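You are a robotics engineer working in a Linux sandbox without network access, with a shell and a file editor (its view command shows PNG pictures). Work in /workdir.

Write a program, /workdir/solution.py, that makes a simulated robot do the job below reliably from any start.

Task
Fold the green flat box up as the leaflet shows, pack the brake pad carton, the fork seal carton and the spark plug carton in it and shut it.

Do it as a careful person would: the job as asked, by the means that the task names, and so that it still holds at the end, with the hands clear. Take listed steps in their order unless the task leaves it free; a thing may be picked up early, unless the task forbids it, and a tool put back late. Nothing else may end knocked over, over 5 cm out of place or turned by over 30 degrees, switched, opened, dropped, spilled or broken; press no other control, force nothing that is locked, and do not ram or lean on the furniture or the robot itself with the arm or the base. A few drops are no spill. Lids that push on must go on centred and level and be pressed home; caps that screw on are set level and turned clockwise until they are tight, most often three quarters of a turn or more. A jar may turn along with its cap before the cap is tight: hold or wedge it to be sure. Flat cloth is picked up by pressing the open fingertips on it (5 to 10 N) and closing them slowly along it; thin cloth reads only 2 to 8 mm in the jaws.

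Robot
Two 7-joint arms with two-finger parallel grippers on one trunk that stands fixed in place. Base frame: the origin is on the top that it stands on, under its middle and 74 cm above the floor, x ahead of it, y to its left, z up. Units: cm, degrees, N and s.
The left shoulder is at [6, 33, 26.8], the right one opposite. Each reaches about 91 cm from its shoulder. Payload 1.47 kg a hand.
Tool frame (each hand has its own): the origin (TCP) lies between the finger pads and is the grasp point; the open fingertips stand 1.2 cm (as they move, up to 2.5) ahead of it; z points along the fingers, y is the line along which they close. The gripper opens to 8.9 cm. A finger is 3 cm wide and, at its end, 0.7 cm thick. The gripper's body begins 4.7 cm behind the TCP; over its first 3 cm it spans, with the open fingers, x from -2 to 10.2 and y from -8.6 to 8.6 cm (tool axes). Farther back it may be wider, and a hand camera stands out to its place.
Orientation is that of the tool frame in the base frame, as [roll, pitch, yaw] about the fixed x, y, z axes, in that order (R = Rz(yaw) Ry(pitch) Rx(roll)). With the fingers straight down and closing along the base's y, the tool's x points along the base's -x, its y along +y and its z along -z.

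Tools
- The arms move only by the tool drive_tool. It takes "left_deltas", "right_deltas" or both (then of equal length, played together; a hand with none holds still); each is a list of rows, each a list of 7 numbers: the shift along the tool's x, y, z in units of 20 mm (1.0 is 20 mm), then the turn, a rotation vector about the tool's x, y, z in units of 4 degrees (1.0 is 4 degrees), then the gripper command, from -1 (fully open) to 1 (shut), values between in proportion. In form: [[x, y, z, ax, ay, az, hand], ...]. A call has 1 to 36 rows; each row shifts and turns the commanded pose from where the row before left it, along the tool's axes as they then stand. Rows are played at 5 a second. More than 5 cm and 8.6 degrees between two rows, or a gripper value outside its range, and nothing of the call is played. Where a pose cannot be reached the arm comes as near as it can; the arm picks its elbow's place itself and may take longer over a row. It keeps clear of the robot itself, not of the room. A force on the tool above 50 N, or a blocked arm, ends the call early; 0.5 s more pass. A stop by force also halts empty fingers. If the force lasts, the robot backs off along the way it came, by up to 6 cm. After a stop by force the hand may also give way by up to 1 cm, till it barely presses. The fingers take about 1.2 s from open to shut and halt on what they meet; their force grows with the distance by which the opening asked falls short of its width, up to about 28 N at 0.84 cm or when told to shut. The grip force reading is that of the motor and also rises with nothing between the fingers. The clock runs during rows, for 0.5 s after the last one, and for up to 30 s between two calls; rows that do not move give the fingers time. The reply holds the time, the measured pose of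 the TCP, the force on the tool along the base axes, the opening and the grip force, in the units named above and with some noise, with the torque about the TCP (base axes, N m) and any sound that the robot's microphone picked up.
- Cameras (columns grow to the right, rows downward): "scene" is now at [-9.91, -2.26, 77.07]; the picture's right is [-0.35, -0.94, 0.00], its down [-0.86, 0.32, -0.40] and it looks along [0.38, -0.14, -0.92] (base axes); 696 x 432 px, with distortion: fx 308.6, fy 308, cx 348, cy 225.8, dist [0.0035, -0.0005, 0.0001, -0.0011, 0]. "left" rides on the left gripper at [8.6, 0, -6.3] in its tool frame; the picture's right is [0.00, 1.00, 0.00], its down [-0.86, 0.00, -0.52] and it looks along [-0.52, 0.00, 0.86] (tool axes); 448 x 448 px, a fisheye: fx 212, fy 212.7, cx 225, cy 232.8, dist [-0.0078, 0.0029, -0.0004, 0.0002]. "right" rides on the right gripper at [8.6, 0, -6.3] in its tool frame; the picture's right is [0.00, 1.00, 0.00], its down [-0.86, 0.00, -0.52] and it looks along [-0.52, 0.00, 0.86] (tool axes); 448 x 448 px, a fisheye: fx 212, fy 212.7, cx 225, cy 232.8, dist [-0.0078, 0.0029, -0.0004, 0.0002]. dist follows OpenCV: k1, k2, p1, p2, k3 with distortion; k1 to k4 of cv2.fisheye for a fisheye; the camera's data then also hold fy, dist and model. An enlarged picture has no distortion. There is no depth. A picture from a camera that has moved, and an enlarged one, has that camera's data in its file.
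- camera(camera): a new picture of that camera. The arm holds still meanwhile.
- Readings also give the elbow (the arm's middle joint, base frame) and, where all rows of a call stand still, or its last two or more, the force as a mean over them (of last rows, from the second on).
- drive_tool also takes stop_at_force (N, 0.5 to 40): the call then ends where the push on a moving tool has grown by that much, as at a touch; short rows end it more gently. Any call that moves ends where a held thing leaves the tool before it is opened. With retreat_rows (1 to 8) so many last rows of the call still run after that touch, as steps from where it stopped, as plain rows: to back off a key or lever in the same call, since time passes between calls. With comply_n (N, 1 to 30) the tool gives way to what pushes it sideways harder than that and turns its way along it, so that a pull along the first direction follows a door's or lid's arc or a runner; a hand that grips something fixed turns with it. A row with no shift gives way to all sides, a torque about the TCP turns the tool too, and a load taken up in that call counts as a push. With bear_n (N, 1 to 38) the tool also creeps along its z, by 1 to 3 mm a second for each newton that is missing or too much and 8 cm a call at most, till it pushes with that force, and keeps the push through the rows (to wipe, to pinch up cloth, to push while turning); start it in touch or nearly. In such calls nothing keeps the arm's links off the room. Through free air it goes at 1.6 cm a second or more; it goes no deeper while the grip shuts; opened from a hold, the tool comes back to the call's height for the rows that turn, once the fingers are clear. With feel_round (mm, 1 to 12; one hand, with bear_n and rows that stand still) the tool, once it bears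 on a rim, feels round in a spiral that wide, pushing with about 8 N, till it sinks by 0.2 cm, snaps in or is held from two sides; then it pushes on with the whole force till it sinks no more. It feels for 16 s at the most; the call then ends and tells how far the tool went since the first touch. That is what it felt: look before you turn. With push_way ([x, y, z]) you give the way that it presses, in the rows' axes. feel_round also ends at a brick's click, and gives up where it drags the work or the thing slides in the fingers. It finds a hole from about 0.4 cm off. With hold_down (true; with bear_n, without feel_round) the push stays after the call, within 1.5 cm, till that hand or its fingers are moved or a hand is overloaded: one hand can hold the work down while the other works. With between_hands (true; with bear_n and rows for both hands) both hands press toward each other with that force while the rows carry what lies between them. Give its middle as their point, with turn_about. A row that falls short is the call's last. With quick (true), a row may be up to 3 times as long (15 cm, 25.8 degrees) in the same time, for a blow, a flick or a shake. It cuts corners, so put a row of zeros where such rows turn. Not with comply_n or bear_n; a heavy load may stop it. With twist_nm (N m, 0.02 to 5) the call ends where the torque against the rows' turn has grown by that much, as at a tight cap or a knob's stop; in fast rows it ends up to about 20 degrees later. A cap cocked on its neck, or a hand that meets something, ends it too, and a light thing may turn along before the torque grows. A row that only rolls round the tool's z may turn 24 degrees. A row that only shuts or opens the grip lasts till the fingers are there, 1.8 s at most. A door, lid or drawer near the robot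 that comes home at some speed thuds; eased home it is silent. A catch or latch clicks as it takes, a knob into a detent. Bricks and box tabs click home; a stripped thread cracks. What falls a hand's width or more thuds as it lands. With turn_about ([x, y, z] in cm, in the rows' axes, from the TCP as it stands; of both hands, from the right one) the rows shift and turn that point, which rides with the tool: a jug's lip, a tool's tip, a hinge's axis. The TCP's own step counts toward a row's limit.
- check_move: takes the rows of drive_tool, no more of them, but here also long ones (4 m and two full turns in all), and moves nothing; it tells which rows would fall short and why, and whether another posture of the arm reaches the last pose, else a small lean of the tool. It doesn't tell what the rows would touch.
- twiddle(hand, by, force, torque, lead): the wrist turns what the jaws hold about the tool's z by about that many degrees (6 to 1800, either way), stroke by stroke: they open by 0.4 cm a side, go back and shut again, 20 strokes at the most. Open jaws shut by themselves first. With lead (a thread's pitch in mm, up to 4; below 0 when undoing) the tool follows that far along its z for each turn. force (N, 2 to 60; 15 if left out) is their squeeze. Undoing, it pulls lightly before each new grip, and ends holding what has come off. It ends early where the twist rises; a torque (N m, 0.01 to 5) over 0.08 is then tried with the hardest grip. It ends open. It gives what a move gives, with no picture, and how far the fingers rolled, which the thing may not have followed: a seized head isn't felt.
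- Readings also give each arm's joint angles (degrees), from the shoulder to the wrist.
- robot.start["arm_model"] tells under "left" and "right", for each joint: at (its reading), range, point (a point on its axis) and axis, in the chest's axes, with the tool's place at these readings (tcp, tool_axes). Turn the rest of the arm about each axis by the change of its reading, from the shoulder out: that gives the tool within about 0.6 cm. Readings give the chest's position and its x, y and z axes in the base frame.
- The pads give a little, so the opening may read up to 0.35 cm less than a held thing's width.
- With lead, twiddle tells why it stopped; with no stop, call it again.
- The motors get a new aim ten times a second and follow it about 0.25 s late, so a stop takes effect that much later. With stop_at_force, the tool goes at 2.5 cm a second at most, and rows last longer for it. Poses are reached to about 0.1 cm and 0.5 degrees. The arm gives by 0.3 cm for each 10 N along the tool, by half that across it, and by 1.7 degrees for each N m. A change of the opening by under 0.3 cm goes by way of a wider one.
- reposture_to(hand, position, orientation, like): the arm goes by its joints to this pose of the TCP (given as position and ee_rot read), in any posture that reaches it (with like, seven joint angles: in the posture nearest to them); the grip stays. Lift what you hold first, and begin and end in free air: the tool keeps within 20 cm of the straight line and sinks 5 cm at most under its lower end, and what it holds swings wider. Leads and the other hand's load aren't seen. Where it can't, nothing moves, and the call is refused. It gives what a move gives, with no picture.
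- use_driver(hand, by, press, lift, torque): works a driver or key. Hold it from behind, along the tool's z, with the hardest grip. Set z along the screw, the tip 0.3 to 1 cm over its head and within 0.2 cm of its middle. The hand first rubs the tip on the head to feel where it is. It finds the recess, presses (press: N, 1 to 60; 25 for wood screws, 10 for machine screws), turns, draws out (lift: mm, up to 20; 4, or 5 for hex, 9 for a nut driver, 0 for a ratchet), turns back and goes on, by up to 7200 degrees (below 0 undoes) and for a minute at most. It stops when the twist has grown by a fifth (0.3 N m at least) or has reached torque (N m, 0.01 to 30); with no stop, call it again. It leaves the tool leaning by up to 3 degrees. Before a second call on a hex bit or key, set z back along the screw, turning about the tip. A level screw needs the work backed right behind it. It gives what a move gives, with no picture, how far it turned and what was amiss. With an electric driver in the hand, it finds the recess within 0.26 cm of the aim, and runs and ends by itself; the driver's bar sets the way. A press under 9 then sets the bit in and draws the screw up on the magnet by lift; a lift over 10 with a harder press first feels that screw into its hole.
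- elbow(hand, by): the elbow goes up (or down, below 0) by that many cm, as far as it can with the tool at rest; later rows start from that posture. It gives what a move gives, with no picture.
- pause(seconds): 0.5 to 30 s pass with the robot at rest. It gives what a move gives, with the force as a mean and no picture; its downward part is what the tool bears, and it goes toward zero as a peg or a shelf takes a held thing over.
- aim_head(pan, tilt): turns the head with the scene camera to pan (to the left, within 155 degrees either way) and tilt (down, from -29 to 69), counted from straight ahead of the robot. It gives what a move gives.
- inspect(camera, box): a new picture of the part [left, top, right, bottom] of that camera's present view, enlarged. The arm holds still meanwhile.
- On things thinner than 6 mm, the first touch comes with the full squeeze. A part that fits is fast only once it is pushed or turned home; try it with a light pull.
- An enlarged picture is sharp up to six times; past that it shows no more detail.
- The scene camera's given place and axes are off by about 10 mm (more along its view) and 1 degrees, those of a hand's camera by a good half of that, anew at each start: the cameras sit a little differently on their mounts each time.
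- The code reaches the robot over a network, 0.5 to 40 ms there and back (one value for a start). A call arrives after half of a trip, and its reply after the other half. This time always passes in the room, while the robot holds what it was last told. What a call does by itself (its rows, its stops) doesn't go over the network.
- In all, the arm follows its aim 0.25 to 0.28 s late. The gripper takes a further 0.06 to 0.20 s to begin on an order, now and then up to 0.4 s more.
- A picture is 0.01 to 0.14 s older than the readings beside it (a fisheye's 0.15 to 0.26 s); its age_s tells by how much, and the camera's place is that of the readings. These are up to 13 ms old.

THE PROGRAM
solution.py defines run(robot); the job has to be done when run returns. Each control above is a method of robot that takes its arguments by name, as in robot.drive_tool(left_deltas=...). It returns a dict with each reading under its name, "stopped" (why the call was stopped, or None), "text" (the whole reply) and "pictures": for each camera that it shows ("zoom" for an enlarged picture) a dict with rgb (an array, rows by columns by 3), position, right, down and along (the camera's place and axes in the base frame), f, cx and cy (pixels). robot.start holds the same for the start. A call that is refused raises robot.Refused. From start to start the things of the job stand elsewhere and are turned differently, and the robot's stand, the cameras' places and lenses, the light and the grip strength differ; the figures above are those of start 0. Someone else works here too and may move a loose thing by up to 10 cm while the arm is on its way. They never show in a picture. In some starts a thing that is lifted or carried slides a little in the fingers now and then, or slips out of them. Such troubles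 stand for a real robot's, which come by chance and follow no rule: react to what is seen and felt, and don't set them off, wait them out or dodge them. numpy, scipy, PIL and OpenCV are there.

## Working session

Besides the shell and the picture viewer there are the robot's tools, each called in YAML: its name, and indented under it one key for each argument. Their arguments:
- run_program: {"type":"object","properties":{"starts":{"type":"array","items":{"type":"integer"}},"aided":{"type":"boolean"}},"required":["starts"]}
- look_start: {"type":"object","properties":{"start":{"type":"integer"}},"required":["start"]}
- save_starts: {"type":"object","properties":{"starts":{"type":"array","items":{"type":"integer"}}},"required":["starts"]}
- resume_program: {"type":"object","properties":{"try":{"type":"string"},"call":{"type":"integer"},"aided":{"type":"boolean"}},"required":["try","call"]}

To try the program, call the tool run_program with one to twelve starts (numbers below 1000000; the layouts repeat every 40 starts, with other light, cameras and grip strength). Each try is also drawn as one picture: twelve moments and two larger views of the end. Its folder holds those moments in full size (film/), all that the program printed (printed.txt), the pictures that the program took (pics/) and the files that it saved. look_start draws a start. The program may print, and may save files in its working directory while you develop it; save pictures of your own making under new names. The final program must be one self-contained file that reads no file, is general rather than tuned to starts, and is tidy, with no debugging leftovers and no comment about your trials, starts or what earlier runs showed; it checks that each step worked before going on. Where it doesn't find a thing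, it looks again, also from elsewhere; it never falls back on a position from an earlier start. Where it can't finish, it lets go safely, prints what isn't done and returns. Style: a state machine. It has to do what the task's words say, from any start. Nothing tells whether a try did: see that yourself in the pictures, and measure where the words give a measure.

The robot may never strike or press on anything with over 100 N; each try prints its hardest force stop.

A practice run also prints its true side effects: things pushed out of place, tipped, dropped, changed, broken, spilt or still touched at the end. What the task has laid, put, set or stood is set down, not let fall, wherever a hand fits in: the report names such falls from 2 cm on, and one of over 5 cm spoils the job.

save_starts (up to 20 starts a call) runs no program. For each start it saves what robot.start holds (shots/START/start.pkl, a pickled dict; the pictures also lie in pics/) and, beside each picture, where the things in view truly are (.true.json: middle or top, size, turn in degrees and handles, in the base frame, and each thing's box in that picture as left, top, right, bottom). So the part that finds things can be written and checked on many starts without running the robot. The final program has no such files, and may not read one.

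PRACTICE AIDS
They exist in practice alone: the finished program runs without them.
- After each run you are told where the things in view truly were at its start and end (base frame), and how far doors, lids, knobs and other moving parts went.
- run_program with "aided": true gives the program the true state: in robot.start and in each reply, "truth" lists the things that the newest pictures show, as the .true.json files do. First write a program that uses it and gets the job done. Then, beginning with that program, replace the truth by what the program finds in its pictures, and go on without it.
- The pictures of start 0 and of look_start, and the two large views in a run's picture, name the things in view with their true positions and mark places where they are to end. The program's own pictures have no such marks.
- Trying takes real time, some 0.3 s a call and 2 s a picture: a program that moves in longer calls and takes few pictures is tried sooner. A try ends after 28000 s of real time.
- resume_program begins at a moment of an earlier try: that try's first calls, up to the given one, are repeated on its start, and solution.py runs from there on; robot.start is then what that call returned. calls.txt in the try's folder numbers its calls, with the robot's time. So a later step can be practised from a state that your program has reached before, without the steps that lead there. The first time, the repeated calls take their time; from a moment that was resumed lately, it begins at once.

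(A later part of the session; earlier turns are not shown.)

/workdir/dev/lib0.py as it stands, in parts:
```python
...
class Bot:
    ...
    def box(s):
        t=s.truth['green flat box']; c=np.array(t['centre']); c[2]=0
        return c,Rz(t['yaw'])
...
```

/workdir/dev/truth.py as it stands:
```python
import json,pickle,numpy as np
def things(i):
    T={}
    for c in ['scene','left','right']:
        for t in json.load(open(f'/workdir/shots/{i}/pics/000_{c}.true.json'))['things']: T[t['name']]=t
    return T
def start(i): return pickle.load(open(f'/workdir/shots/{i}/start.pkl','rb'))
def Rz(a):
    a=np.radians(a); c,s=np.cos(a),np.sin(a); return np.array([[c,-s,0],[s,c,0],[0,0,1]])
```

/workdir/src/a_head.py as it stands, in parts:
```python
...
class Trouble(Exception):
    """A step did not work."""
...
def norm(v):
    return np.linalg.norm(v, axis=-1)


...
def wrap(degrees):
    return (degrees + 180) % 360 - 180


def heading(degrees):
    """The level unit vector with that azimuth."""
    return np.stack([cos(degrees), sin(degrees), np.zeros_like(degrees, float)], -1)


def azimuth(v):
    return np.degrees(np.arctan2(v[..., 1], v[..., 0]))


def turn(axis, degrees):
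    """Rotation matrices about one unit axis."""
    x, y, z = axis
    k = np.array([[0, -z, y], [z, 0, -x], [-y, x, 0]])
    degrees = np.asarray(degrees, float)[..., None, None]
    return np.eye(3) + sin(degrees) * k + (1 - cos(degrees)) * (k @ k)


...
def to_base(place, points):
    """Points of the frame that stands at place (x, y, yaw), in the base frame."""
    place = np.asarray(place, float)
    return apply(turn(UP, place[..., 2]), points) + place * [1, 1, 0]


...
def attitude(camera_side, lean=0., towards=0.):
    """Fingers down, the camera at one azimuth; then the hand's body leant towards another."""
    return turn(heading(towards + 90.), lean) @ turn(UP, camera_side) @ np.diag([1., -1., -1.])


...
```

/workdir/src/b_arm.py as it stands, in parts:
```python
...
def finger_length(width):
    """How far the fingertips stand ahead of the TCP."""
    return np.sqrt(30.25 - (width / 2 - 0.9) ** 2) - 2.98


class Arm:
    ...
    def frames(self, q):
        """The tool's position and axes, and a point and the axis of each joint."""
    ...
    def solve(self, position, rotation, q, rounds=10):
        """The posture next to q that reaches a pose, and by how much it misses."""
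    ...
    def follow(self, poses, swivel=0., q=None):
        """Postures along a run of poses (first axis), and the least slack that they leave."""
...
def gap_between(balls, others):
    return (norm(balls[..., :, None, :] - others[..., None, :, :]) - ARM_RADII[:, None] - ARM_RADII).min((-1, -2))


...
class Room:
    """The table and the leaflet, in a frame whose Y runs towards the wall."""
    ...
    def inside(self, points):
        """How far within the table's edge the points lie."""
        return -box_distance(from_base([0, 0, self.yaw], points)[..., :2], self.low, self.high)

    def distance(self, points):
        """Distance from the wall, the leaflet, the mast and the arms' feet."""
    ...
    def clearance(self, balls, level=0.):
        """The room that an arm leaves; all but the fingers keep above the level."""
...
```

View /workdir/view/m.png

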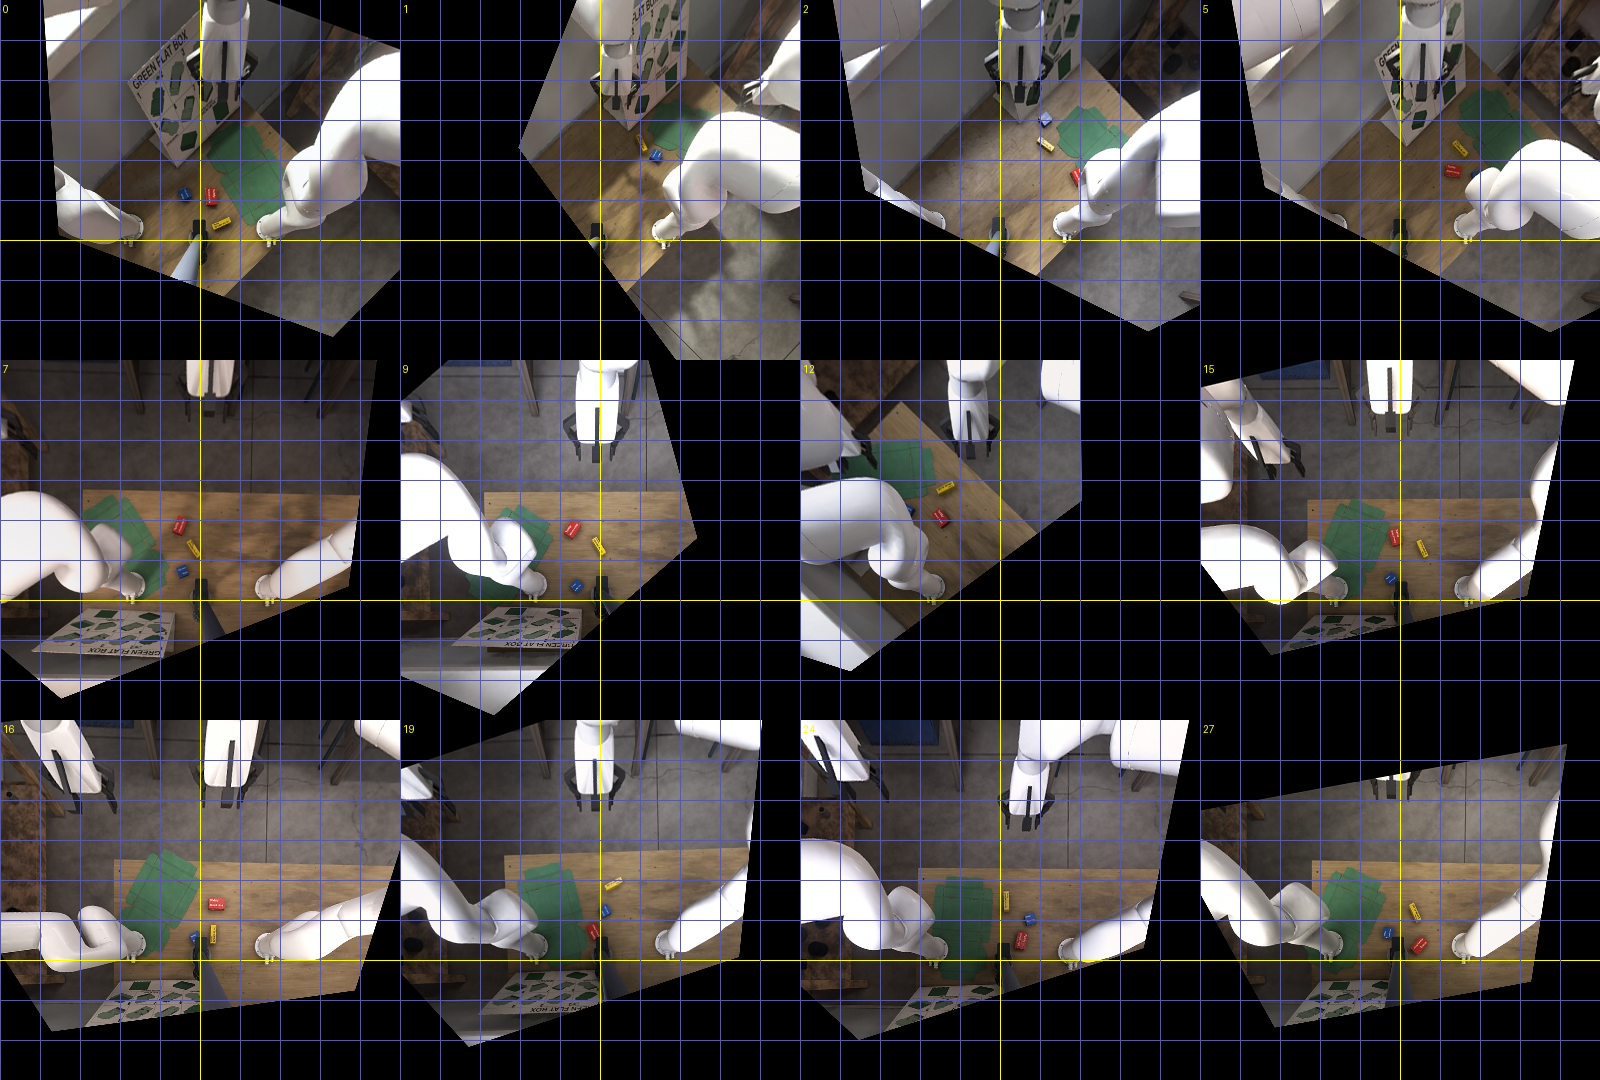

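```bash
cd /workdir/src; cat > c_body.py <<'EOF'
# ---------------------------------------------------------------- moving the robot

CLEAR = 9.      # fingertips travel this high, above the walls of the box


class Body:
    """The robot, with the poses that its hands were last told and the room that it moves in."""

    def __init__(self, robot):
        self.robot, self.reading, self.room = robot, dict(robot.start), None
        self.arms = {hand: Arm(robot.start, hand) for hand in HANDS}
        self.aim = {hand: self.pose(hand) for hand in HANDS}
        self.width = {hand: self.opening(hand) if self.opening(hand) > 0.7 else 0. for hand in HANDS}

    def call(self, tool, **arguments):
        reply = getattr(self.robot, tool)(**arguments)
        self.reading.update(reply)
        return reply

    def pose(self, hand):
        return (np.array(self.reading[hand + '_position'], float),
                Rotation.from_euler('xyz', self.reading[hand + '_ee_rot'], degrees=True).as_matrix())

    def force(self, hand):
        return np.array(self.reading[hand + '_force'], float)

    def opening(self, hand):
        return self.reading[hand + '_gripper_width']

    def joints(self, hand):
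        return np.array(self.reading[hand + '_joint angles'], float)

    def rows(self, hand, poses, step):
        """Rows of drive_tool through poses (position, rotation, opening); None leaves a part as it is."""
        rows = []
        for pose in poses:
            position, rotation = self.aim[hand]
            width = self.width[hand]
            goal, facing, opening = (old if new is None else new for old, new in zip((position, rotation, width), pose))
            twist = Rotation.from_matrix(rotation.T @ facing).as_rotvec(degrees=True)
            count = int(np.ceil(max(norm(goal - position) / step, norm(twist) / 6, abs(opening - width) / 1.4, 0.5)))
            for i in range(count):
                now = rotation @ Rotation.from_rotvec(twist * i / count, degrees=True).as_matrix()
                grip = np.clip(1 - 2 * (width + (opening - width) * (i + 1) / count) / OPEN, -1, 1)
                rows.append(np.r_[(goal - position) @ now / count / 2, twist / count / 4, grip].tolist())
            self.aim[hand], self.width[hand] = (goal, facing), opening
        return rows

    def move(self, hand, poses, step=3., **options):
        """Drive a hand through poses; gives the reason if it was stopped."""
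        rows = self.rows(hand, poses, step)
        for i in range(0, len(rows), 36):
            stopped = self.call('drive_tool', **{hand + '_deltas': rows[i:i + 36]}, **options)['stopped']
            if stopped:
                self.aim = {each: self.pose(each) for each in HANDS}
                return stopped
        return None

    def shift(self, hand, by, step=3., **options):
        return self.move(hand, [(self.aim[hand][0] + by, None, None)], step, **options)

    def lag(self, hand):
        """What has to be added to a position for the hand to get there."""
        return self.aim[hand][0] - self.pose(hand)[0]

    def press(self, hand, way, force, limit=2.5):
        """Advance in small steps until the hand pushes with that force; gives the force reached."""
        stiffness, gone, now = 40., 0., -self.force(hand) @ way
        for _ in range(12):
            if abs(force - now) < max(1.5, 0.15 * force) or gone >= limit:
                break
            step = float(np.clip((force - now) / stiffness, -0.6, 0.6 if now > 2 else 0.3))
            self.shift(hand, step * way)
            before, now, gone = now, -self.force(hand) @ way, gone + step
            if before > 2 and (now - before) / step > 0:
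                stiffness = np.clip((now - before) / step, 12, 120)
        return now

    def rise(self, hand, height=CLEAR):
        """Lift a hand straight up until its fingertips are at that height."""
        for _ in range(3):
            short = height + 2.5 - self.aim[hand][0][2]
            if short < 0.5 or not self.shift(hand, short * UP):
                return

    def home(self, hand):
        """A posture that is drawn back, out of the other arm's way."""
        arm = self.arms[hand]
        postures = np.array([[arm.sense * way, -35, 0, 125, 0, 90, self.joints(hand)[6]] for way in range(-90, 91, 15)])
        balls = arm.balls(postures)
        middle = np.abs(balls[:, 0, 1])
        return postures[np.argmax(np.minimum(self.room.clearance(balls), 8) * 3 - np.abs(middle - 42))]

    def free(self, hand, postures, other):
        """The least room that an arm has on the straight way through postures."""
        arm = self.arms[hand]
        way = np.concatenate([np.linspace(a, b, int(np.abs(b - a).max() / 4) + 2) for a, b in zip(postures, postures[1:])])
        balls = arm.balls(way)
        room = np.min([self.room.clearance(balls, 5.5), balls[:, 0, 2] - 7,
                       gap_between(balls, self.arms[OTHER[hand]].balls(other))], 0)
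        return room.min() - min(room[0] - 1, room[-1] - 1, 1.5)

    def route(self, hand, goal, other):
        """Postures that lead to the goal past the room and the other arm, or None."""
        arm, start = self.arms[hand], self.joints(hand)

        def raised(q, height):
            position, rotation = arm.frames(q)[:2]
            inward = (arm.foot - position) * [1, 1, 0]
            position = position + inward * max(0, 1 - 55 / norm(inward)) + UP * max(0, height - position[2])
            return np.clip(arm.solve(position, rotation, q)[0], arm.low + 2, arm.high - 2)
        home = self.home(hand)
        turned = np.r_[home[:6], goal[6]]
        for vias in ([], [raised(start, 22), raised(goal, 22)], [raised(start, 38), raised(goal, 38)],
                     [home, turned], [raised(start, 38), home, turned, raised(goal, 38)]):
            if self.free(hand, [start] + vias + [goal], other) >= 0:
                return vias + [goal]
        return None

    def swing(self, hand, goal):
        """Go straight to a posture by the joints, in halves where the robot refuses the whole."""
        start = self.joints(hand)
        if np.abs(goal - start).max() < 1:
            return
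        position, rotation = self.arms[hand].frames(goal)[:2]
        try:
            reply = self.call('reposture_to', hand=hand, position=position.tolist(), like=goal.tolist(),
                              orientation=Rotation.from_matrix(rotation).as_euler('xyz', degrees=True).tolist())
        except self.robot.Refused as refusal:
            if np.abs(goal - start).max() < 15:
                raise Trouble(f'the {hand} arm may not move: {refusal}')
            self.swing(hand, (start + goal) / 2)
            self.swing(hand, goal)
            return
        self.aim[hand] = position, rotation
        if reply['stopped']:
            self.aim = {each: self.pose(each) for each in HANDS}
            raise Trouble(f"the {hand} arm was stopped on its way: {reply['stopped']}")

    def travel(self, goals):
        """Bring one arm or both to postures, one stepping aside for the other where need be."""
        goals = dict(goals)
        for hand in goals:
            self.rise(hand)
        aside = []
        while goals:
            for hand, goal in goals.items():
                other = self.joints(OTHER[hand])
                roomy = gap_between(self.arms[hand].balls(goal), self.arms[OTHER[hand]].balls(other)) > 0
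                route = roomy and self.route(hand, goal, other)
                if route:
                    del goals[hand]
                    break
            else:
                for hand in sorted(set(HANDS) - set(aside), key=lambda each: each in goals):
                    self.rise(hand)
                    route = self.route(hand, self.home(hand), self.joints(OTHER[hand]))
                    if route:
                        aside.append(hand)
                        break
                else:
                    raise Trouble('the arms find no free way')
            for posture in route:
                self.swing(hand, posture)


EOF
cat > e_steps.py <<'EOF'
# ---------------------------------------------------------------- the steps of the leaflet

CARD = 0.3
SIDE_X, WALL_Y, EAR_Y, LID_Y, WING_X, FLAP_Y, WALL = 9.65, 8.16, 7.81, 12.94, 9.2, 28.24, 4.8
FLOOR_MIDDLE, LID_MIDDLE = vec(0, 0, CARD), vec(0, 21, CARD)


def fingers_at(tip, rotation, width=0.):
    """The pose that puts the middle between the fingertips at a point."""
    return tip - rotation[:, 2] * finger_length(width), rotation, width


class Step:
    """One hand presses the card on the table at `hold`, leaning towards `away`; the other works."""
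    hold, away, grounded = FLOOR_MIDDLE, 0., ()
    variants = (90, -90)

    def keys(self, variant):
        """The poses, in the box frame, that the working hand has to reach; the first is clear of the box."""
        raise NotImplementedError

    def holds(self):
        return [attitude(self.away + swing + side, 25, self.away + swing)
                for swing in (0, 50, -50) for side in (0, 90, -90)]


class Fold(Step):
    """Fold a panel that lies flat: prise its edge off the table, then push it over its crease."""
    lean = 18.

    def __init__(self, name, crease, out, length, angle, hold):
        self.name, self.crease, self.out, self.length, self.angle = name, vec(*crease, 0), out, length, angle
        self.hold, self.away = hold, out + 180
        self.grounded = [self.crease + heading(out) * (length + 1.5)]

    def pose(self, variant, x, z, lean):
        """Shut fingers with their inner tip edge x out from the crease and z above the table."""
        out = heading(self.out)
        tip = self.crease + x * out + z * UP + TIP * (out * cos(lean) - UP * sin(lean))
        return fingers_at(tip, attitude(self.out + variant, lean, self.out))

    def arc(self, angle, radius):
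        """Where a point of the panel's outer face is (x, z) at a fold angle."""
        return radius * cos(angle) + CARD / 2 * sin(angle), CARD / 2 * (1 - cos(angle)) + radius * sin(angle)

    def path(self):
        radius = self.length - 1
        return [self.arc(angle, radius) for angle in np.linspace(8, self.angle, int(self.angle / 10))]

    def keys(self, variant):
        path = self.path()
        return [self.pose(variant, self.length + 1, CLEAR, 0), self.pose(variant, self.length + 1, 0, 0),
                self.pose(variant, self.length + 1, 0.5, self.lean),
                self.pose(variant, *max(path, key=lambda point: point[1]), self.lean),
                self.pose(variant, *path[-1], self.lean)]


class Ear(Step):
    """Sweep an ear of a raised side round its upright crease."""
    variants = (0, 90, 180, -90)

    def __init__(self, name, side, end):
        self.name, self.side, self.end = name, side, end
        self.away = azimuth(vec(-side, -end, 0))

    def pose(self, variant, angle, z=1.8):
        tip = vec(self.side * (SIDE_X + 0.3 - 4.2 * sin(angle)), self.end * (EAR_Y + 4.2 * cos(angle)), z)
        return fingers_at(tip, attitude(variant))

    def keys(self, variant):
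        return [self.pose(variant, -55, CLEAR), self.pose(variant, -55), self.pose(variant, 115)]


class Front(Fold):
    """Raise the front wall and go on to bend its inner half over the ears."""

    def __init__(self):
        super().__init__('front wall', (0, -WALL_Y), -90., 10.05, 90, FLOOR_MIDDLE + [0, 1, 0])

    def path(self):
        raising = [self.arc(angle, self.length - 0.9) for angle in np.linspace(3, 90, 12)]
        return raising + [vec(-0.2, WALL + 0.1) + self.arc(angle, 4.0) for angle in np.linspace(100, 195, 9)]


class Lock(Step):
    """Pinch the inner wall down against the front wall until its tabs are in their slots."""
    name, hold, away = 'inner wall', FLOOR_MIDDLE + [0, 3, 0], 90.

    def pose(self, variant, y, z, lean, width):
        """The tip of the outer finger's pad y outside the front wall's crease and z above the table."""
        tip = vec(0, -WALL_Y - y, z) + width / 2 * vec(0, cos(lean), sin(lean))
        return fingers_at(tip, attitude(variant - 90, lean, -90), width)

    def keys(self, variant):
        return [self.pose(variant, 4.5, CLEAR, 35, 7), self.pose(variant, 4.5, 2, 35, 7), self.pose(variant, 0.2, 1.5, 0, 4)]


class Lid(Fold):
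    """Raise the back wall with the lid, and bring the lid down on the box."""

    def __init__(self):
        super().__init__('lid', (0, WALL_Y), 90., FLAP_Y - WALL_Y + CARD / 2, 90, FLOOR_MIDDLE)

    def path(self):
        raising = [self.arc(angle, self.length - 0.9) for angle in np.linspace(2, 90, 16)]
        return raising + [vec(0, WALL) + self.arc(angle, 14.2) for angle in np.linspace(96, 180, 13)]

    def keys(self, variant):
        return super().keys(variant)[:-1]


def mirrored(half):
    """Points 3 cm apart or less along an outline, of which the right half is given."""
    corners = np.array(half + [(-x, y) for x, y in half[::-1]] + half[:1], float)
    points = np.concatenate([np.linspace(a, b, int(norm(b - a) / 3) + 1, endpoint=False)
                             for a, b in zip(corners, corners[1:])])
    return np.c_[points, np.ones(len(points))]


LID_OUTLINE = [(13.2, 18.3), (13.2, 26.2), (8.5, 28.2), (7.5, 32.2)]
FLAT = mirrored([(9.3, -18.4), (14.4, -13), (14.4, 13)] + LID_OUTLINE)
SIDES_UP = mirrored([(9.3, -18.4), (11, -13.7), (11, 13)] + LID_OUTLINE)
FRONT_UP = mirrored([(10, -8.5), (10, 13)] + LID_OUTLINE)
WINGS_UP = mirrored([(10, -8.5), (10, 28.5)])

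STEPS = [  # each with the outline that the card has before it
    (Fold('left side', (-SIDE_X, 0), 180., WALL, 139, FLOOR_MIDDLE), FLAT),
    (Fold('right side', (SIDE_X, 0), 0., WALL, 139, FLOOR_MIDDLE), FLAT),
    (Ear('left front ear', -1, -1), SIDES_UP), (Ear('right front ear', 1, -1), SIDES_UP),
    (Ear('left back ear', -1, 1), SIDES_UP), (Ear('right back ear', 1, 1), SIDES_UP),
    (Front(), SIDES_UP), (Lock(), SIDES_UP),
    (Fold('left lid wing', (-WING_X, 22.2), 180., 4., 150, LID_MIDDLE), FRONT_UP),
    (Fold('right lid wing', (WING_X, 22.2), 0., 4., 150, LID_MIDDLE), FRONT_UP),
    (Fold('lid flap', (0, FLAP_Y), 90., 3.96, 168, LID_MIDDLE), FRONT_UP),
    (Lid(), WINGS_UP)]


EOF
cat > f_plan.py <<'EOF'
# ---------------------------------------------------------------- choosing places and postures

AMPLE = 5.      # more room than this is no better


def placed(places, pose):
    """A pose of the box frame in the base frame, for one place of the box or many."""
    position, rotation, width = pose
    return to_base(places, position), turn(UP, np.asarray(places)[..., 2]) @ rotation, width


@dataclass
class Stance:
    """How both arms stand for a step."""
    room: float
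    worker: str
    variant: float
    posture: np.ndarray
    hold: tuple
    hold_posture: np.ndarray


def stances(body, step, places, swivels=(0.,)):
    """For each way to do a step: the room that it leaves at each place of the box, and the way itself."""
    def reach(hand, poses, swivel):
        arm = body.arms[hand]
        postures, slack = arm.follow([placed(places, pose) for pose in poses], swivel)
        balls = arm.balls(postures)
        return np.minimum(slack, body.room.clearance(balls).min(0)), postures[0], balls[1:]

    for worker in HANDS:
        holds = []
        for rotation in step.holds():
            poses = [fingers_at(step.hold + UP * height, rotation) for height in (CLEAR, 0)]
            holds += [(poses[1], *reach(OTHER[worker], poses, swivel)) for swivel in swivels]
        for variant in step.variants:
            for swivel in swivels:
                room, posture, balls = reach(worker, step.keys(variant), swivel)
                for hold, hold_room, hold_posture, hold_balls in holds:
                    least = np.minimum(room, hold_room)
                    good = least > -3
                    if good.any():
                        least[good] = np.minimum(least[good], gap_between(balls[:, good], hold_balls[:, good]).min(0) + 2)
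                        yield Stance(least, worker, variant, posture, hold, hold_posture)


def footing(room, step, outline, places):
    """How well the card lies at places: clear of everything, and on the table where it is worked on."""
    def spread(points):
        return to_base(places[:, None], np.array(points))
    pressed = [(x, y, 0) for x in (-7, 7) for y in (-6, 12)] + [step.hold + [0, 3, 0]] + list(step.grounded)
    return np.minimum(room.distance(spread(outline)).min(1) + 1, room.inside(spread(pressed)).min(1) - 1)


class Chart:
    """Places of the box on a grid, and how well each step can be done at each."""
    spacing = vec(3.5, 3.5, 15)

    def __init__(self, body):
        self.body = body
        axes = np.arange(14, 52, 3.5), np.arange(-35, 36, 3.5), np.arange(-180, 180, 15)
        self.places = np.stack(np.meshgrid(*axes, indexing='ij'), -1).reshape(-1, 3)
        self.ratings = [self.rate(step, outline) for step, outline in STEPS]

    def rate(self, step, outline):
        rating = footing(self.body.room, step, outline, self.places)
        fit = rating > 2
        best = np.full(fit.sum(), -9.)
        for stance in stances(self.body, step, self.places[fit]):
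            best = np.maximum(best, stance.room)
        rating[~fit] = -9
        rating[fit] = np.minimum(np.minimum(rating[fit], best), AMPLE)
        return rating

    def plan(self, first, place):
        """Places for the steps from the first on: much room for each, and few moves between them."""
        def effort(a, b):
            way = norm(a[..., :2] - b[..., :2]) + np.abs(wrap(a[..., 2] - b[..., 2])) / 3
            return np.where(way > 3, 4 + way / 15, 0)
        before, cost, links = np.array([place]), np.zeros(1), []
        for rating in self.ratings[first:]:
            fit = np.argsort(-rating)[:max(20, (rating > 0).sum())]
            total = cost[:, None] + effort(before[:, None], self.places[fit])
            links.append((self.places[fit], total.argmin(0)))
            before, cost = self.places[fit], total.min(0) + (AMPLE - rating[fit]) ** 2 / 2
        places, i = [], cost.argmin()
        for options, link in links[::-1]:
            places.insert(0, options[i])
            i = link[i]
        return places


EOF
cat > /workdir/dev/rooms.py <<'EOF'
def dev_room(i,body,leaf=None):
    feet=[a.foot for a in body.arms.values()]
    if i in (0,11,23,25): return Room(-45.,vec(-100,-25),vec(62,55),vec(56,2.9,-45),feet)
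    if i in (7,9): return Room(90.,vec(-100,-54),vec(58,26),vec(-13,30,90),feet)
    if i in (15,16,19,24,27,31,36): return Room(90.,vec(-100,-47),vec(42,30),vec(-19,14,90),feet)
    if i==12: return Room(45.,vec(-60,-32),vec(105,48),vec(33,77,45),feet)
    return Room(-45.,vec(-70,-25),vec(90,55),vec(*(leaf or (68,-12)),-45),feet)
EOF
cd /workdir; cat > dev/tplan.py <<'EOF'
import sys,time; sys.path.insert(0,'/workdir/dev')
import truth
exec(''.join(open(f'/workdir/src/{n}.py').read() for n in('a_head','b_arm','c_body','e_steps','f_plan'))+open('/workdir/dev/rooms.py').read())
np.set_printoptions(precision=1,suppress=True,linewidth=200)
class R: pass
for i in map(int,sys.argv[1:]):
    r=R(); r.start=truth.start(i); T=truth.things(i); b=Body(r); b.room=dev_room(i,b,T['box leaflet']['centre'][:2] if 'box leaflet' in T else None)
    t=time.time(); ch=Chart(b); box=T['green flat box']; pl=ch.plan(0,vec(*box['centre'][:2],box['yaw']))
    print('start',i,box['centre'],box['yaw'],round(time.time()-t))
    for (s,o),ra,p in zip(STEPS,ch.ratings,pl):
        st=max(stances(b,s,p[None]),key=lambda x:x.room[0])
        print(f'  {s.name:16s}',(ra>0).sum(),(ra>3).sum(),p,st.room,st.worker,st.variant)
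EOF
python dev/tplan.py 5 0 31
```

```text
start 5 [45.9, -55.3, 0.2] -52.0 65
  left side        231 77 [ 42.  -31.5 135. ] [5.7] right -90
  right side       165 40 [ 42.  -31.5 135. ] [4.7] left -90
  left front ear   441 209 [ 42.  -31.5 135. ] [2.6] right 90
  right front ear  407 155 [ 42.  -31.5 135. ] [5.4] left -90
  left back ear    458 207 [ 42.  -31.5 135. ] [6.1] right 90
  right back ear   347 154 [  42.   -31.5 -150. ] [6.1] right 0
  front wall       363 206 [  42.   -31.5 -150. ] [5.8] left 90
  inner wall       353 179 [  42.   -31.5 -150. ] [5.] left 90
  left lid wing    301 95 [  21.   -17.5 -135. ] [4.3] left -90
  right lid wing   271 80 [  28.  -21. -135.] [4.9] right 90
  lid flap         379 162 [  28.  -21. -135.] [4.9] right -90
  lid              583 350 [  28.  -21. -135.] [7.8] right 90
start 0 [25.7, -28.0, 0.2] -58.0 31
  left side        118 21 [ 28. -28. 105.] [3.3] right -90
  right side       93 12 [ 28. -28. 105.] [4.5] left 90
  left front ear   229 106 [ 28. -28. 105.] [3.6] right 180
  right front ear  205 64 [ 28. -28. 105.] [3.1] left 90
  left back ear    213 104 [  38.5  -17.5 -135. ] [3.2] right 0
  right back ear   145 63 [  38.5  -17.5 -135. ] [4.7] right 0
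  front wall       144 58 [  38.5  -17.5 -135. ] [5.8] left -90
  inner wall       187 92 [  38.5  -17.5 -135. ] [5.3] left 90
  left lid wing    151 35 [  21.  -14. -135.] [4.6] left -90
  right lid wing   126 29 [  21.  -14. -105.] [5.3] right 90
  lid flap         162 59 [  21.  -14. -105.] [4.9] right -90
  lid              211 89 [  21.  -14. -105.] [4.3] right -90
start 31 [30.4, 18.9, 0.2] 92.0 46
  left side        200 40 [ 28. -28. 105.] [3.3] right -90
  right side       192 43 [ 28. -28. 105.] [4.5] left -90
  left front ear   411 184 [ 28. -28. 105.] [3.6] right 180
  right front ear  414 187 [ 28. -28. 105.] [3.1] left 90
  left back ear    466 231 [ 31.5   0.  165. ] [5.7] right 180
  right back ear   437 215 [ 31.5   0.  165. ] [3.5] right 180
  front wall       260 132 [ 31.5   0.  165. ] [5.8] left -90
  inner wall       322 135 [ 31.5   0.  165. ] [5.1] left -90
  left lid wing    221 77 [ 31.5   0.  165. ] [4.2] right -90
  right lid wing   228 80 [  31.5   21.  -165. ] [5.1] right -90
  lid flap         295 188 [  31.5   21.  -165. ] [4.9] right 90
  lid              377 220 [  31.5   21.  -165. ] [6.7] right 90
```

```bash
cd /workdir; ls; ls src dev runs | head -100; wc -l src/*.py
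```

```text
dev
pics
runs
shots
solution.py
src
start0
view
dev:
cam.py
e1.py
e2.py
e3.py
e4.py
e5.py
e6.py
kin.py
lib0.py
mont.py
rooms.py
stands.py
tplan.py
truth.py

runs:
003_start0
004_start0
005_start0
006_start8
007_start8
008_start8
009_start8
010_start8
011_start8
012_start8
013_start31
014_start31
015_start31
016_start31
017_start31
018_start31
019_start31
020_start31
021_start31
022_start31
023_start31
024_start31
025_start31
026_start11
027_start11
028_start11
029_start11
030_start11
031_start11
032_start31

src:
a_head.py
b_arm.py
c_body.py
e_steps.py
f_plan.py
   87 src/a_head.py
  123 src/b_arm.py
  166 src/c_body.py
  137 src/e_steps.py
   92 src/f_plan.py
  605 total
```

```bash
cd /workdir; cat src/a_head.py src/b_arm.py src/c_body.py
```

```text
"""Fold a flat mailer box, pack three cartons in it and shut it, with two arms.

Units are cm, degrees and N. The box frame has its origin under the middle of the box's floor,
Y towards the lid and X to the right of that.
"""
import heapq
from dataclasses import dataclass

import cv2
import numpy as np
from scipy import ndimage, optimize
from scipy.spatial.transform import Rotation

HANDS = ('left', 'right')
OTHER = {'left': 'right', 'right': 'left'}
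UP = np.array([0., 0., 1.])


class Trouble(Exception):
    """A step did not work."""


# ---------------------------------------------------------------- geometry

def vec(*values):
    return np.array(values, float)


def norm(v):
    return np.linalg.norm(v, axis=-1)


def sin(degrees):
    return np.sin(np.radians(degrees))


def cos(degrees):
    return np.cos(np.radians(degrees))


def wrap(degrees):
    return (degrees + 180) % 360 - 180


def heading(degrees):
    """The level unit vector with that azimuth."""
    return np.stack([cos(degrees), sin(degrees), np.zeros_like(degrees, float)], -1)


def azimuth(v):
    return np.degrees(np.arctan2(v[..., 1], v[..., 0]))


def turn(axis, degrees):
    """Rotation matrices about one unit axis."""
    x, y, z = axis
    k = np.array([[0, -z, y], [z, 0, -x], [-y, x, 0]])
    degrees = np.asarray(degrees, float)[..., None, None]
    return np.eye(3) + sin(degrees) * k + (1 - cos(degrees)) * (k @ k)


def apply(rotation, v):
    return (rotation @ np.asarray(v, float)[..., None])[..., 0]


def to_base(place, points):
    """Points of the frame that stands at place (x, y, yaw), in the base frame."""
    place = np.asarray(place, float)
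    return apply(turn(UP, place[..., 2]), points) + place * [1, 1, 0]


def from_base(place, points):
    place = np.asarray(place, float)
    return apply(turn(UP, -place[..., 2]), points - place * [1, 1, 0])


def attitude(camera_side, lean=0., towards=0.):
    """Fingers down, the camera at one azimuth; then the hand's body leant towards another."""
    return turn(heading(towards + 90.), lean) @ turn(UP, camera_side) @ np.diag([1., -1., -1.])


def box_distance(points, low, high):
    """Signed distance of points from an axis-parallel box."""
    beyond = np.maximum(np.asarray(low) - points, points - np.asarray(high))
    return norm(np.maximum(beyond, 0)) + np.minimum(beyond.max(-1), 0)


# ---------------------------------------------------------------- arms and what stands in their way

OPEN = 8.9
TIP = 0.65      # thickness of a fingertip
HAND_BALLS = np.array([  # x, y, z in the tool frame and radius; the first two are the fingers
    [0, 0, 0.9, 1.6], [0, 0, -2.2, 2.2], [0, 3.2, -7.5, 3.2], [0, -3.2, -7.5, 3.2], [7.8, 0, -7.8, 3.2],
    [3.5, 0, -9, 3.5], [0, 0, -13, 5.2], [0, 0, -19, 5], [0, 0, -24.7, 5.5]])
ARM_RADII = np.r_[HAND_BALLS[:, 3], 7, 6, 6, 6.5, 9.5, 7, 7, 10]


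def finger_length(width):
    """How far the fingertips stand ahead of the TCP."""
    return np.sqrt(30.25 - (width / 2 - 0.9) ** 2) - 2.98


class Arm:
    """Kinematics of one arm, for many postures at once."""

    def __init__(self, start, hand):
        model = start['arm_model'][hand]
        axes, chest = np.array(start['chest axes']).T, np.array(start['chest position'])
        self.zero = np.array(model['at'])
        self.low, self.high = np.array(model['range']).T
        self.points = np.array(model['point']) @ axes.T + chest
        self.axes = np.array(model['axis']) @ axes.T
        self.axes /= norm(self.axes)[:, None]
        self.tcp = axes @ model['tcp'] + chest
        self.tool = Rotation.from_matrix(axes @ np.array(model['tool_axes']).T).as_matrix()
        self.foot = self.points[0] * [1, 1, 0]
        self.sense = np.sign(self.axes[0, 2])

    def frames(self, q):
        """The tool's position and axes, and a point and the axis of each joint."""
        q = np.asarray(q, float)
        rotation, shift, points, axes = np.broadcast_to(np.eye(3), q.shape[:-1] + (3, 3)), 0., [], []
        for i in range(7):
            points.append(rotation @ self.points[i] + shift)
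            axes.append(rotation @ self.axes[i])
            rotation = rotation @ turn(self.axes[i], q[..., i] - self.zero[i])
            shift = points[-1] - rotation @ self.points[i]
        return rotation @ self.tcp + shift, rotation @ self.tool, np.stack(points, -2), np.stack(axes, -2)

    def guess(self, position, rotation, swivel=0.):
        """An elbow-up posture that roughly suits a pose."""
        reach = position - 20 * rotation[..., 2] - self.foot
        q = np.zeros(reach.shape[:-1] + (7,)) + [0, 20, swivel, 105, 0, 55, 0]
        q[..., 0] = self.sense * azimuth(reach) - swivel
        _, tool, _, axes = self.frames(q)
        q[..., 6] = np.degrees(np.arctan2((np.cross(tool[..., 0], rotation[..., 0]) * axes[..., 6, :]).sum(-1),
                                          (tool[..., 0] * rotation[..., 0]).sum(-1)))
        return q

    def solve(self, position, rotation, q, rounds=10):
        """The posture next to q that reaches a pose, and by how much it misses."""
        for i in range(rounds + 1):
            at, tool, points, axes = self.frames(q)
            error = np.concatenate([position - at, 12.5 * np.cross(tool, rotation, axis=-2).sum(-1)], -1)
            if i == rounds or norm(error).max() < 0.01:
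                return q, norm(error)
            error *= np.minimum(1, 15 / (norm(error) + 1e-9))[..., None]
            slope = np.concatenate([np.cross(axes, at[..., None, :] - points), 25 * axes], -1)
            push = np.linalg.solve(slope.swapaxes(-1, -2) @ slope + 3 * np.eye(6), error[..., None])
            q = q + np.degrees(slope @ push)[..., 0]

    def follow(self, poses, swivel=0., q=None):
        """Postures along a run of poses (first axis), and the least slack that they leave."""
        q = self.guess(*poses[0][:2], swivel) if q is None else q
        postures, slack = [], np.inf
        for position, rotation, *_ in poses:
            q, miss = self.solve(position, rotation, q, 6 if postures else 10)
            limits = np.minimum(q - self.low, self.high - q).min(-1)
            slack = np.minimum(slack, np.where(miss < 0.3, np.minimum(limits - 4, q[..., 3] - 42) / 3, -10 - miss))
            postures.append(q)
        return np.array(postures), slack

    def balls(self, q):
        """Middles of the balls (ARM_RADII) that enclose the hand and the arm."""
        at, tool, points, _ = self.frames(q)
        shoulder, upper, elbow, wrist = (points[..., i, :] for i in (1, 2, 3, 5))
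        links = [wrist + share * (elbow - wrist) for share in (0, 0.25, 0.5, 0.75, 1)]
        links += [upper + share * (shoulder - upper) for share in (0.33, 0.67, 1)]
        hand = at[..., None, :] + HAND_BALLS[:, :3] @ tool.swapaxes(-1, -2)
        return np.concatenate([hand, np.stack(links, -2)], -2)


def gap_between(balls, others):
    return (norm(balls[..., :, None, :] - others[..., None, :, :]) - ARM_RADII[:, None] - ARM_RADII).min((-1, -2))


@dataclass
class Room:
    """The table and the leaflet, in a frame whose Y runs towards the wall."""
    yaw: float
    low: np.ndarray         # the table's corners
    high: np.ndarray
    leaflet: np.ndarray     # its place in the base frame
    feet: list              # where the arms stand

    def inside(self, points):
        """How far within the table's edge the points lie."""
        return -box_distance(from_base([0, 0, self.yaw], points)[..., :2], self.low, self.high)

    def distance(self, points):
        """Distance from the wall, the leaflet, the mast and the arms' feet."""
        z = points[..., 2]
        wall = self.high[1] - from_base([0, 0, self.yaw], points)[..., 1]
        x, y, _ = np.abs(np.moveaxis(from_base(self.leaflet, points), -1, 0))
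        slope = np.maximum((y - 9.5) * 0.941 + z * 0.337, z - 26.5)
        leaflet = box_distance(np.stack([x, slope], -1), [-99, -99], [21, 0])
        mast = np.minimum(norm(points[..., :2]) - 4.5,
                          box_distance(np.stack([norm(points[..., :2] - [1, 0]), z], -1), [-99, -99], [6.5, 20]))
        feet = [box_distance(np.stack([norm((points - foot)[..., :2]), z], -1), [-99, -99], [6.5, 20])
                for foot in self.feet]
        return np.min([wall, leaflet, mast] + feet, 0)

    def clearance(self, balls, level=0.):
        """The room that an arm leaves; all but the fingers keep above the level."""
        free = (self.distance(balls[..., :-2, :]) - ARM_RADII[:-2]).min(-1)
        own = norm(balls[..., :10, :] - balls[..., -1:, :]) - ARM_RADII[:10] - ARM_RADII[-1]
        above = balls[..., 2:, 2] - ARM_RADII[2:] - level + 3
        return np.min([free, own.min(-1) + 2, above.min(-1)], 0)


# ---------------------------------------------------------------- moving the robot

CLEAR = 9.      # fingertips travel this high, above the walls of the box


class Body:
    """The robot, with the poses that its hands were last told and the room that it moves in."""

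    def __init__(self, robot):
        self.robot, self.reading, self.room = robot, dict(robot.start), None
        self.arms = {hand: Arm(robot.start, hand) for hand in HANDS}
        self.aim = {hand: self.pose(hand) for hand in HANDS}
        self.width = {hand: self.opening(hand) if self.opening(hand) > 0.7 else 0. for hand in HANDS}

    def call(self, tool, **arguments):
        reply = getattr(self.robot, tool)(**arguments)
        self.reading.update(reply)
        return reply

    def pose(self, hand):
        return (np.array(self.reading[hand + '_position'], float),
                Rotation.from_euler('xyz', self.reading[hand + '_ee_rot'], degrees=True).as_matrix())

    def force(self, hand):
        return np.array(self.reading[hand + '_force'], float)

    def opening(self, hand):
        return self.reading[hand + '_gripper_width']

    def joints(self, hand):
        return np.array(self.reading[hand + '_joint angles'], float)

    def rows(self, hand, poses, step):
        """Rows of drive_tool through poses (position, rotation, opening); None leaves a part as it is."""
        rows = []
        for pose in poses:
            position, rotation = self.aim[hand]
            width = self.width[hand]
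            goal, facing, opening = (old if new is None else new for old, new in zip((position, rotation, width), pose))
            twist = Rotation.from_matrix(rotation.T @ facing).as_rotvec(degrees=True)
            count = int(np.ceil(max(norm(goal - position) / step, norm(twist) / 6, abs(opening - width) / 1.4, 0.5)))
            for i in range(count):
                now = rotation @ Rotation.from_rotvec(twist * i / count, degrees=True).as_matrix()
                grip = np.clip(1 - 2 * (width + (opening - width) * (i + 1) / count) / OPEN, -1, 1)
                rows.append(np.r_[(goal - position) @ now / count / 2, twist / count / 4, grip].tolist())
            self.aim[hand], self.width[hand] = (goal, facing), opening
        return rows

    def move(self, hand, poses, step=3., **options):
        """Drive a hand through poses; gives the reason if it was stopped."""
        rows = self.rows(hand, poses, step)
        for i in range(0, len(rows), 36):
            stopped = self.call('drive_tool', **{hand + '_deltas': rows[i:i + 36]}, **options)['stopped']
            if stopped:
                self.aim = {each: self.pose(each) for each in HANDS}
                return stopped
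        return None

    def shift(self, hand, by, step=3., **options):
        return self.move(hand, [(self.aim[hand][0] + by, None, None)], step, **options)

    def lag(self, hand):
        """What has to be added to a position for the hand to get there."""
        return self.aim[hand][0] - self.pose(hand)[0]

    def press(self, hand, way, force, limit=2.5):
        """Advance in small steps until the hand pushes with that force; gives the force reached."""
        stiffness, gone, now = 40., 0., -self.force(hand) @ way
        for _ in range(12):
            if abs(force - now) < max(1.5, 0.15 * force) or gone >= limit:
                break
            step = float(np.clip((force - now) / stiffness, -0.6, 0.6 if now > 2 else 0.3))
            self.shift(hand, step * way)
            before, now, gone = now, -self.force(hand) @ way, gone + step
            if before > 2 and (now - before) / step > 0:
                stiffness = np.clip((now - before) / step, 12, 120)
        return now

    def rise(self, hand, height=CLEAR):
        """Lift a hand straight up until its fingertips are at that height."""
        for _ in range(3):
            short = height + 2.5 - self.aim[hand][0][2]
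            if short < 0.5 or not self.shift(hand, short * UP):
                return

    def home(self, hand):
        """A posture that is drawn back, out of the other arm's way."""
        arm = self.arms[hand]
        postures = np.array([[arm.sense * way, -35, 0, 125, 0, 90, self.joints(hand)[6]] for way in range(-90, 91, 15)])
        balls = arm.balls(postures)
        middle = np.abs(balls[:, 0, 1])
        return postures[np.argmax(np.minimum(self.room.clearance(balls), 8) * 3 - np.abs(middle - 42))]

    def free(self, hand, postures, other):
        """The least room that an arm has on the straight way through postures."""
        arm = self.arms[hand]
        way = np.concatenate([np.linspace(a, b, int(np.abs(b - a).max() / 4) + 2) for a, b in zip(postures, postures[1:])])
        balls = arm.balls(way)
        room = np.min([self.room.clearance(balls, 5.5), balls[:, 0, 2] - 7,
                       gap_between(balls, self.arms[OTHER[hand]].balls(other))], 0)
        return room.min() - min(room[0] - 1, room[-1] - 1, 1.5)

    def route(self, hand, goal, other):
        """Postures that lead to the goal past the room and the other arm, or None."""
        arm, start = self.arms[hand], self.joints(hand)

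        def raised(q, height):
            position, rotation = arm.frames(q)[:2]
            inward = (arm.foot - position) * [1, 1, 0]
            position = position + inward * max(0, 1 - 55 / norm(inward)) + UP * max(0, height - position[2])
            return np.clip(arm.solve(position, rotation, q)[0], arm.low + 2, arm.high - 2)
        home = self.home(hand)
        turned = np.r_[home[:6], goal[6]]
        for vias in ([], [raised(start, 22), raised(goal, 22)], [raised(start, 38), raised(goal, 38)],
                     [home, turned], [raised(start, 38), home, turned, raised(goal, 38)]):
            if self.free(hand, [start] + vias + [goal], other) >= 0:
                return vias + [goal]
        return None

    def swing(self, hand, goal):
        """Go straight to a posture by the joints, in halves where the robot refuses the whole."""
        start = self.joints(hand)
        if np.abs(goal - start).max() < 1:
            return
        position, rotation = self.arms[hand].frames(goal)[:2]
        try:
            reply = self.call('reposture_to', hand=hand, position=position.tolist(), like=goal.tolist(),
                              orientation=Rotation.from_matrix(rotation).as_euler('xyz', degrees=True).tolist())
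        except self.robot.Refused as refusal:
            if np.abs(goal - start).max() < 15:
                raise Trouble(f'the {hand} arm may not move: {refusal}')
            self.swing(hand, (start + goal) / 2)
            self.swing(hand, goal)
            return
        self.aim[hand] = position, rotation
        if reply['stopped']:
            self.aim = {each: self.pose(each) for each in HANDS}
            raise Trouble(f"the {hand} arm was stopped on its way: {reply['stopped']}")

    def travel(self, goals):
        """Bring one arm or both to postures, one stepping aside for the other where need be."""
        goals = dict(goals)
        for hand in goals:
            self.rise(hand)
        aside = []
        while goals:
            for hand, goal in goals.items():
                other = self.joints(OTHER[hand])
                roomy = gap_between(self.arms[hand].balls(goal), self.arms[OTHER[hand]].balls(other)) > 0
                route = roomy and self.route(hand, goal, other)
                if route:
                    del goals[hand]
                    break
            else:
                for hand in sorted(set(HANDS) - set(aside), key=lambda each: each in goals):
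                    self.rise(hand)
                    route = self.route(hand, self.home(hand), self.joints(OTHER[hand]))
                    if route:
                        aside.append(hand)
                        break
                else:
                    raise Trouble('the arms find no free way')
            for posture in route:
                self.swing(hand, posture)
```

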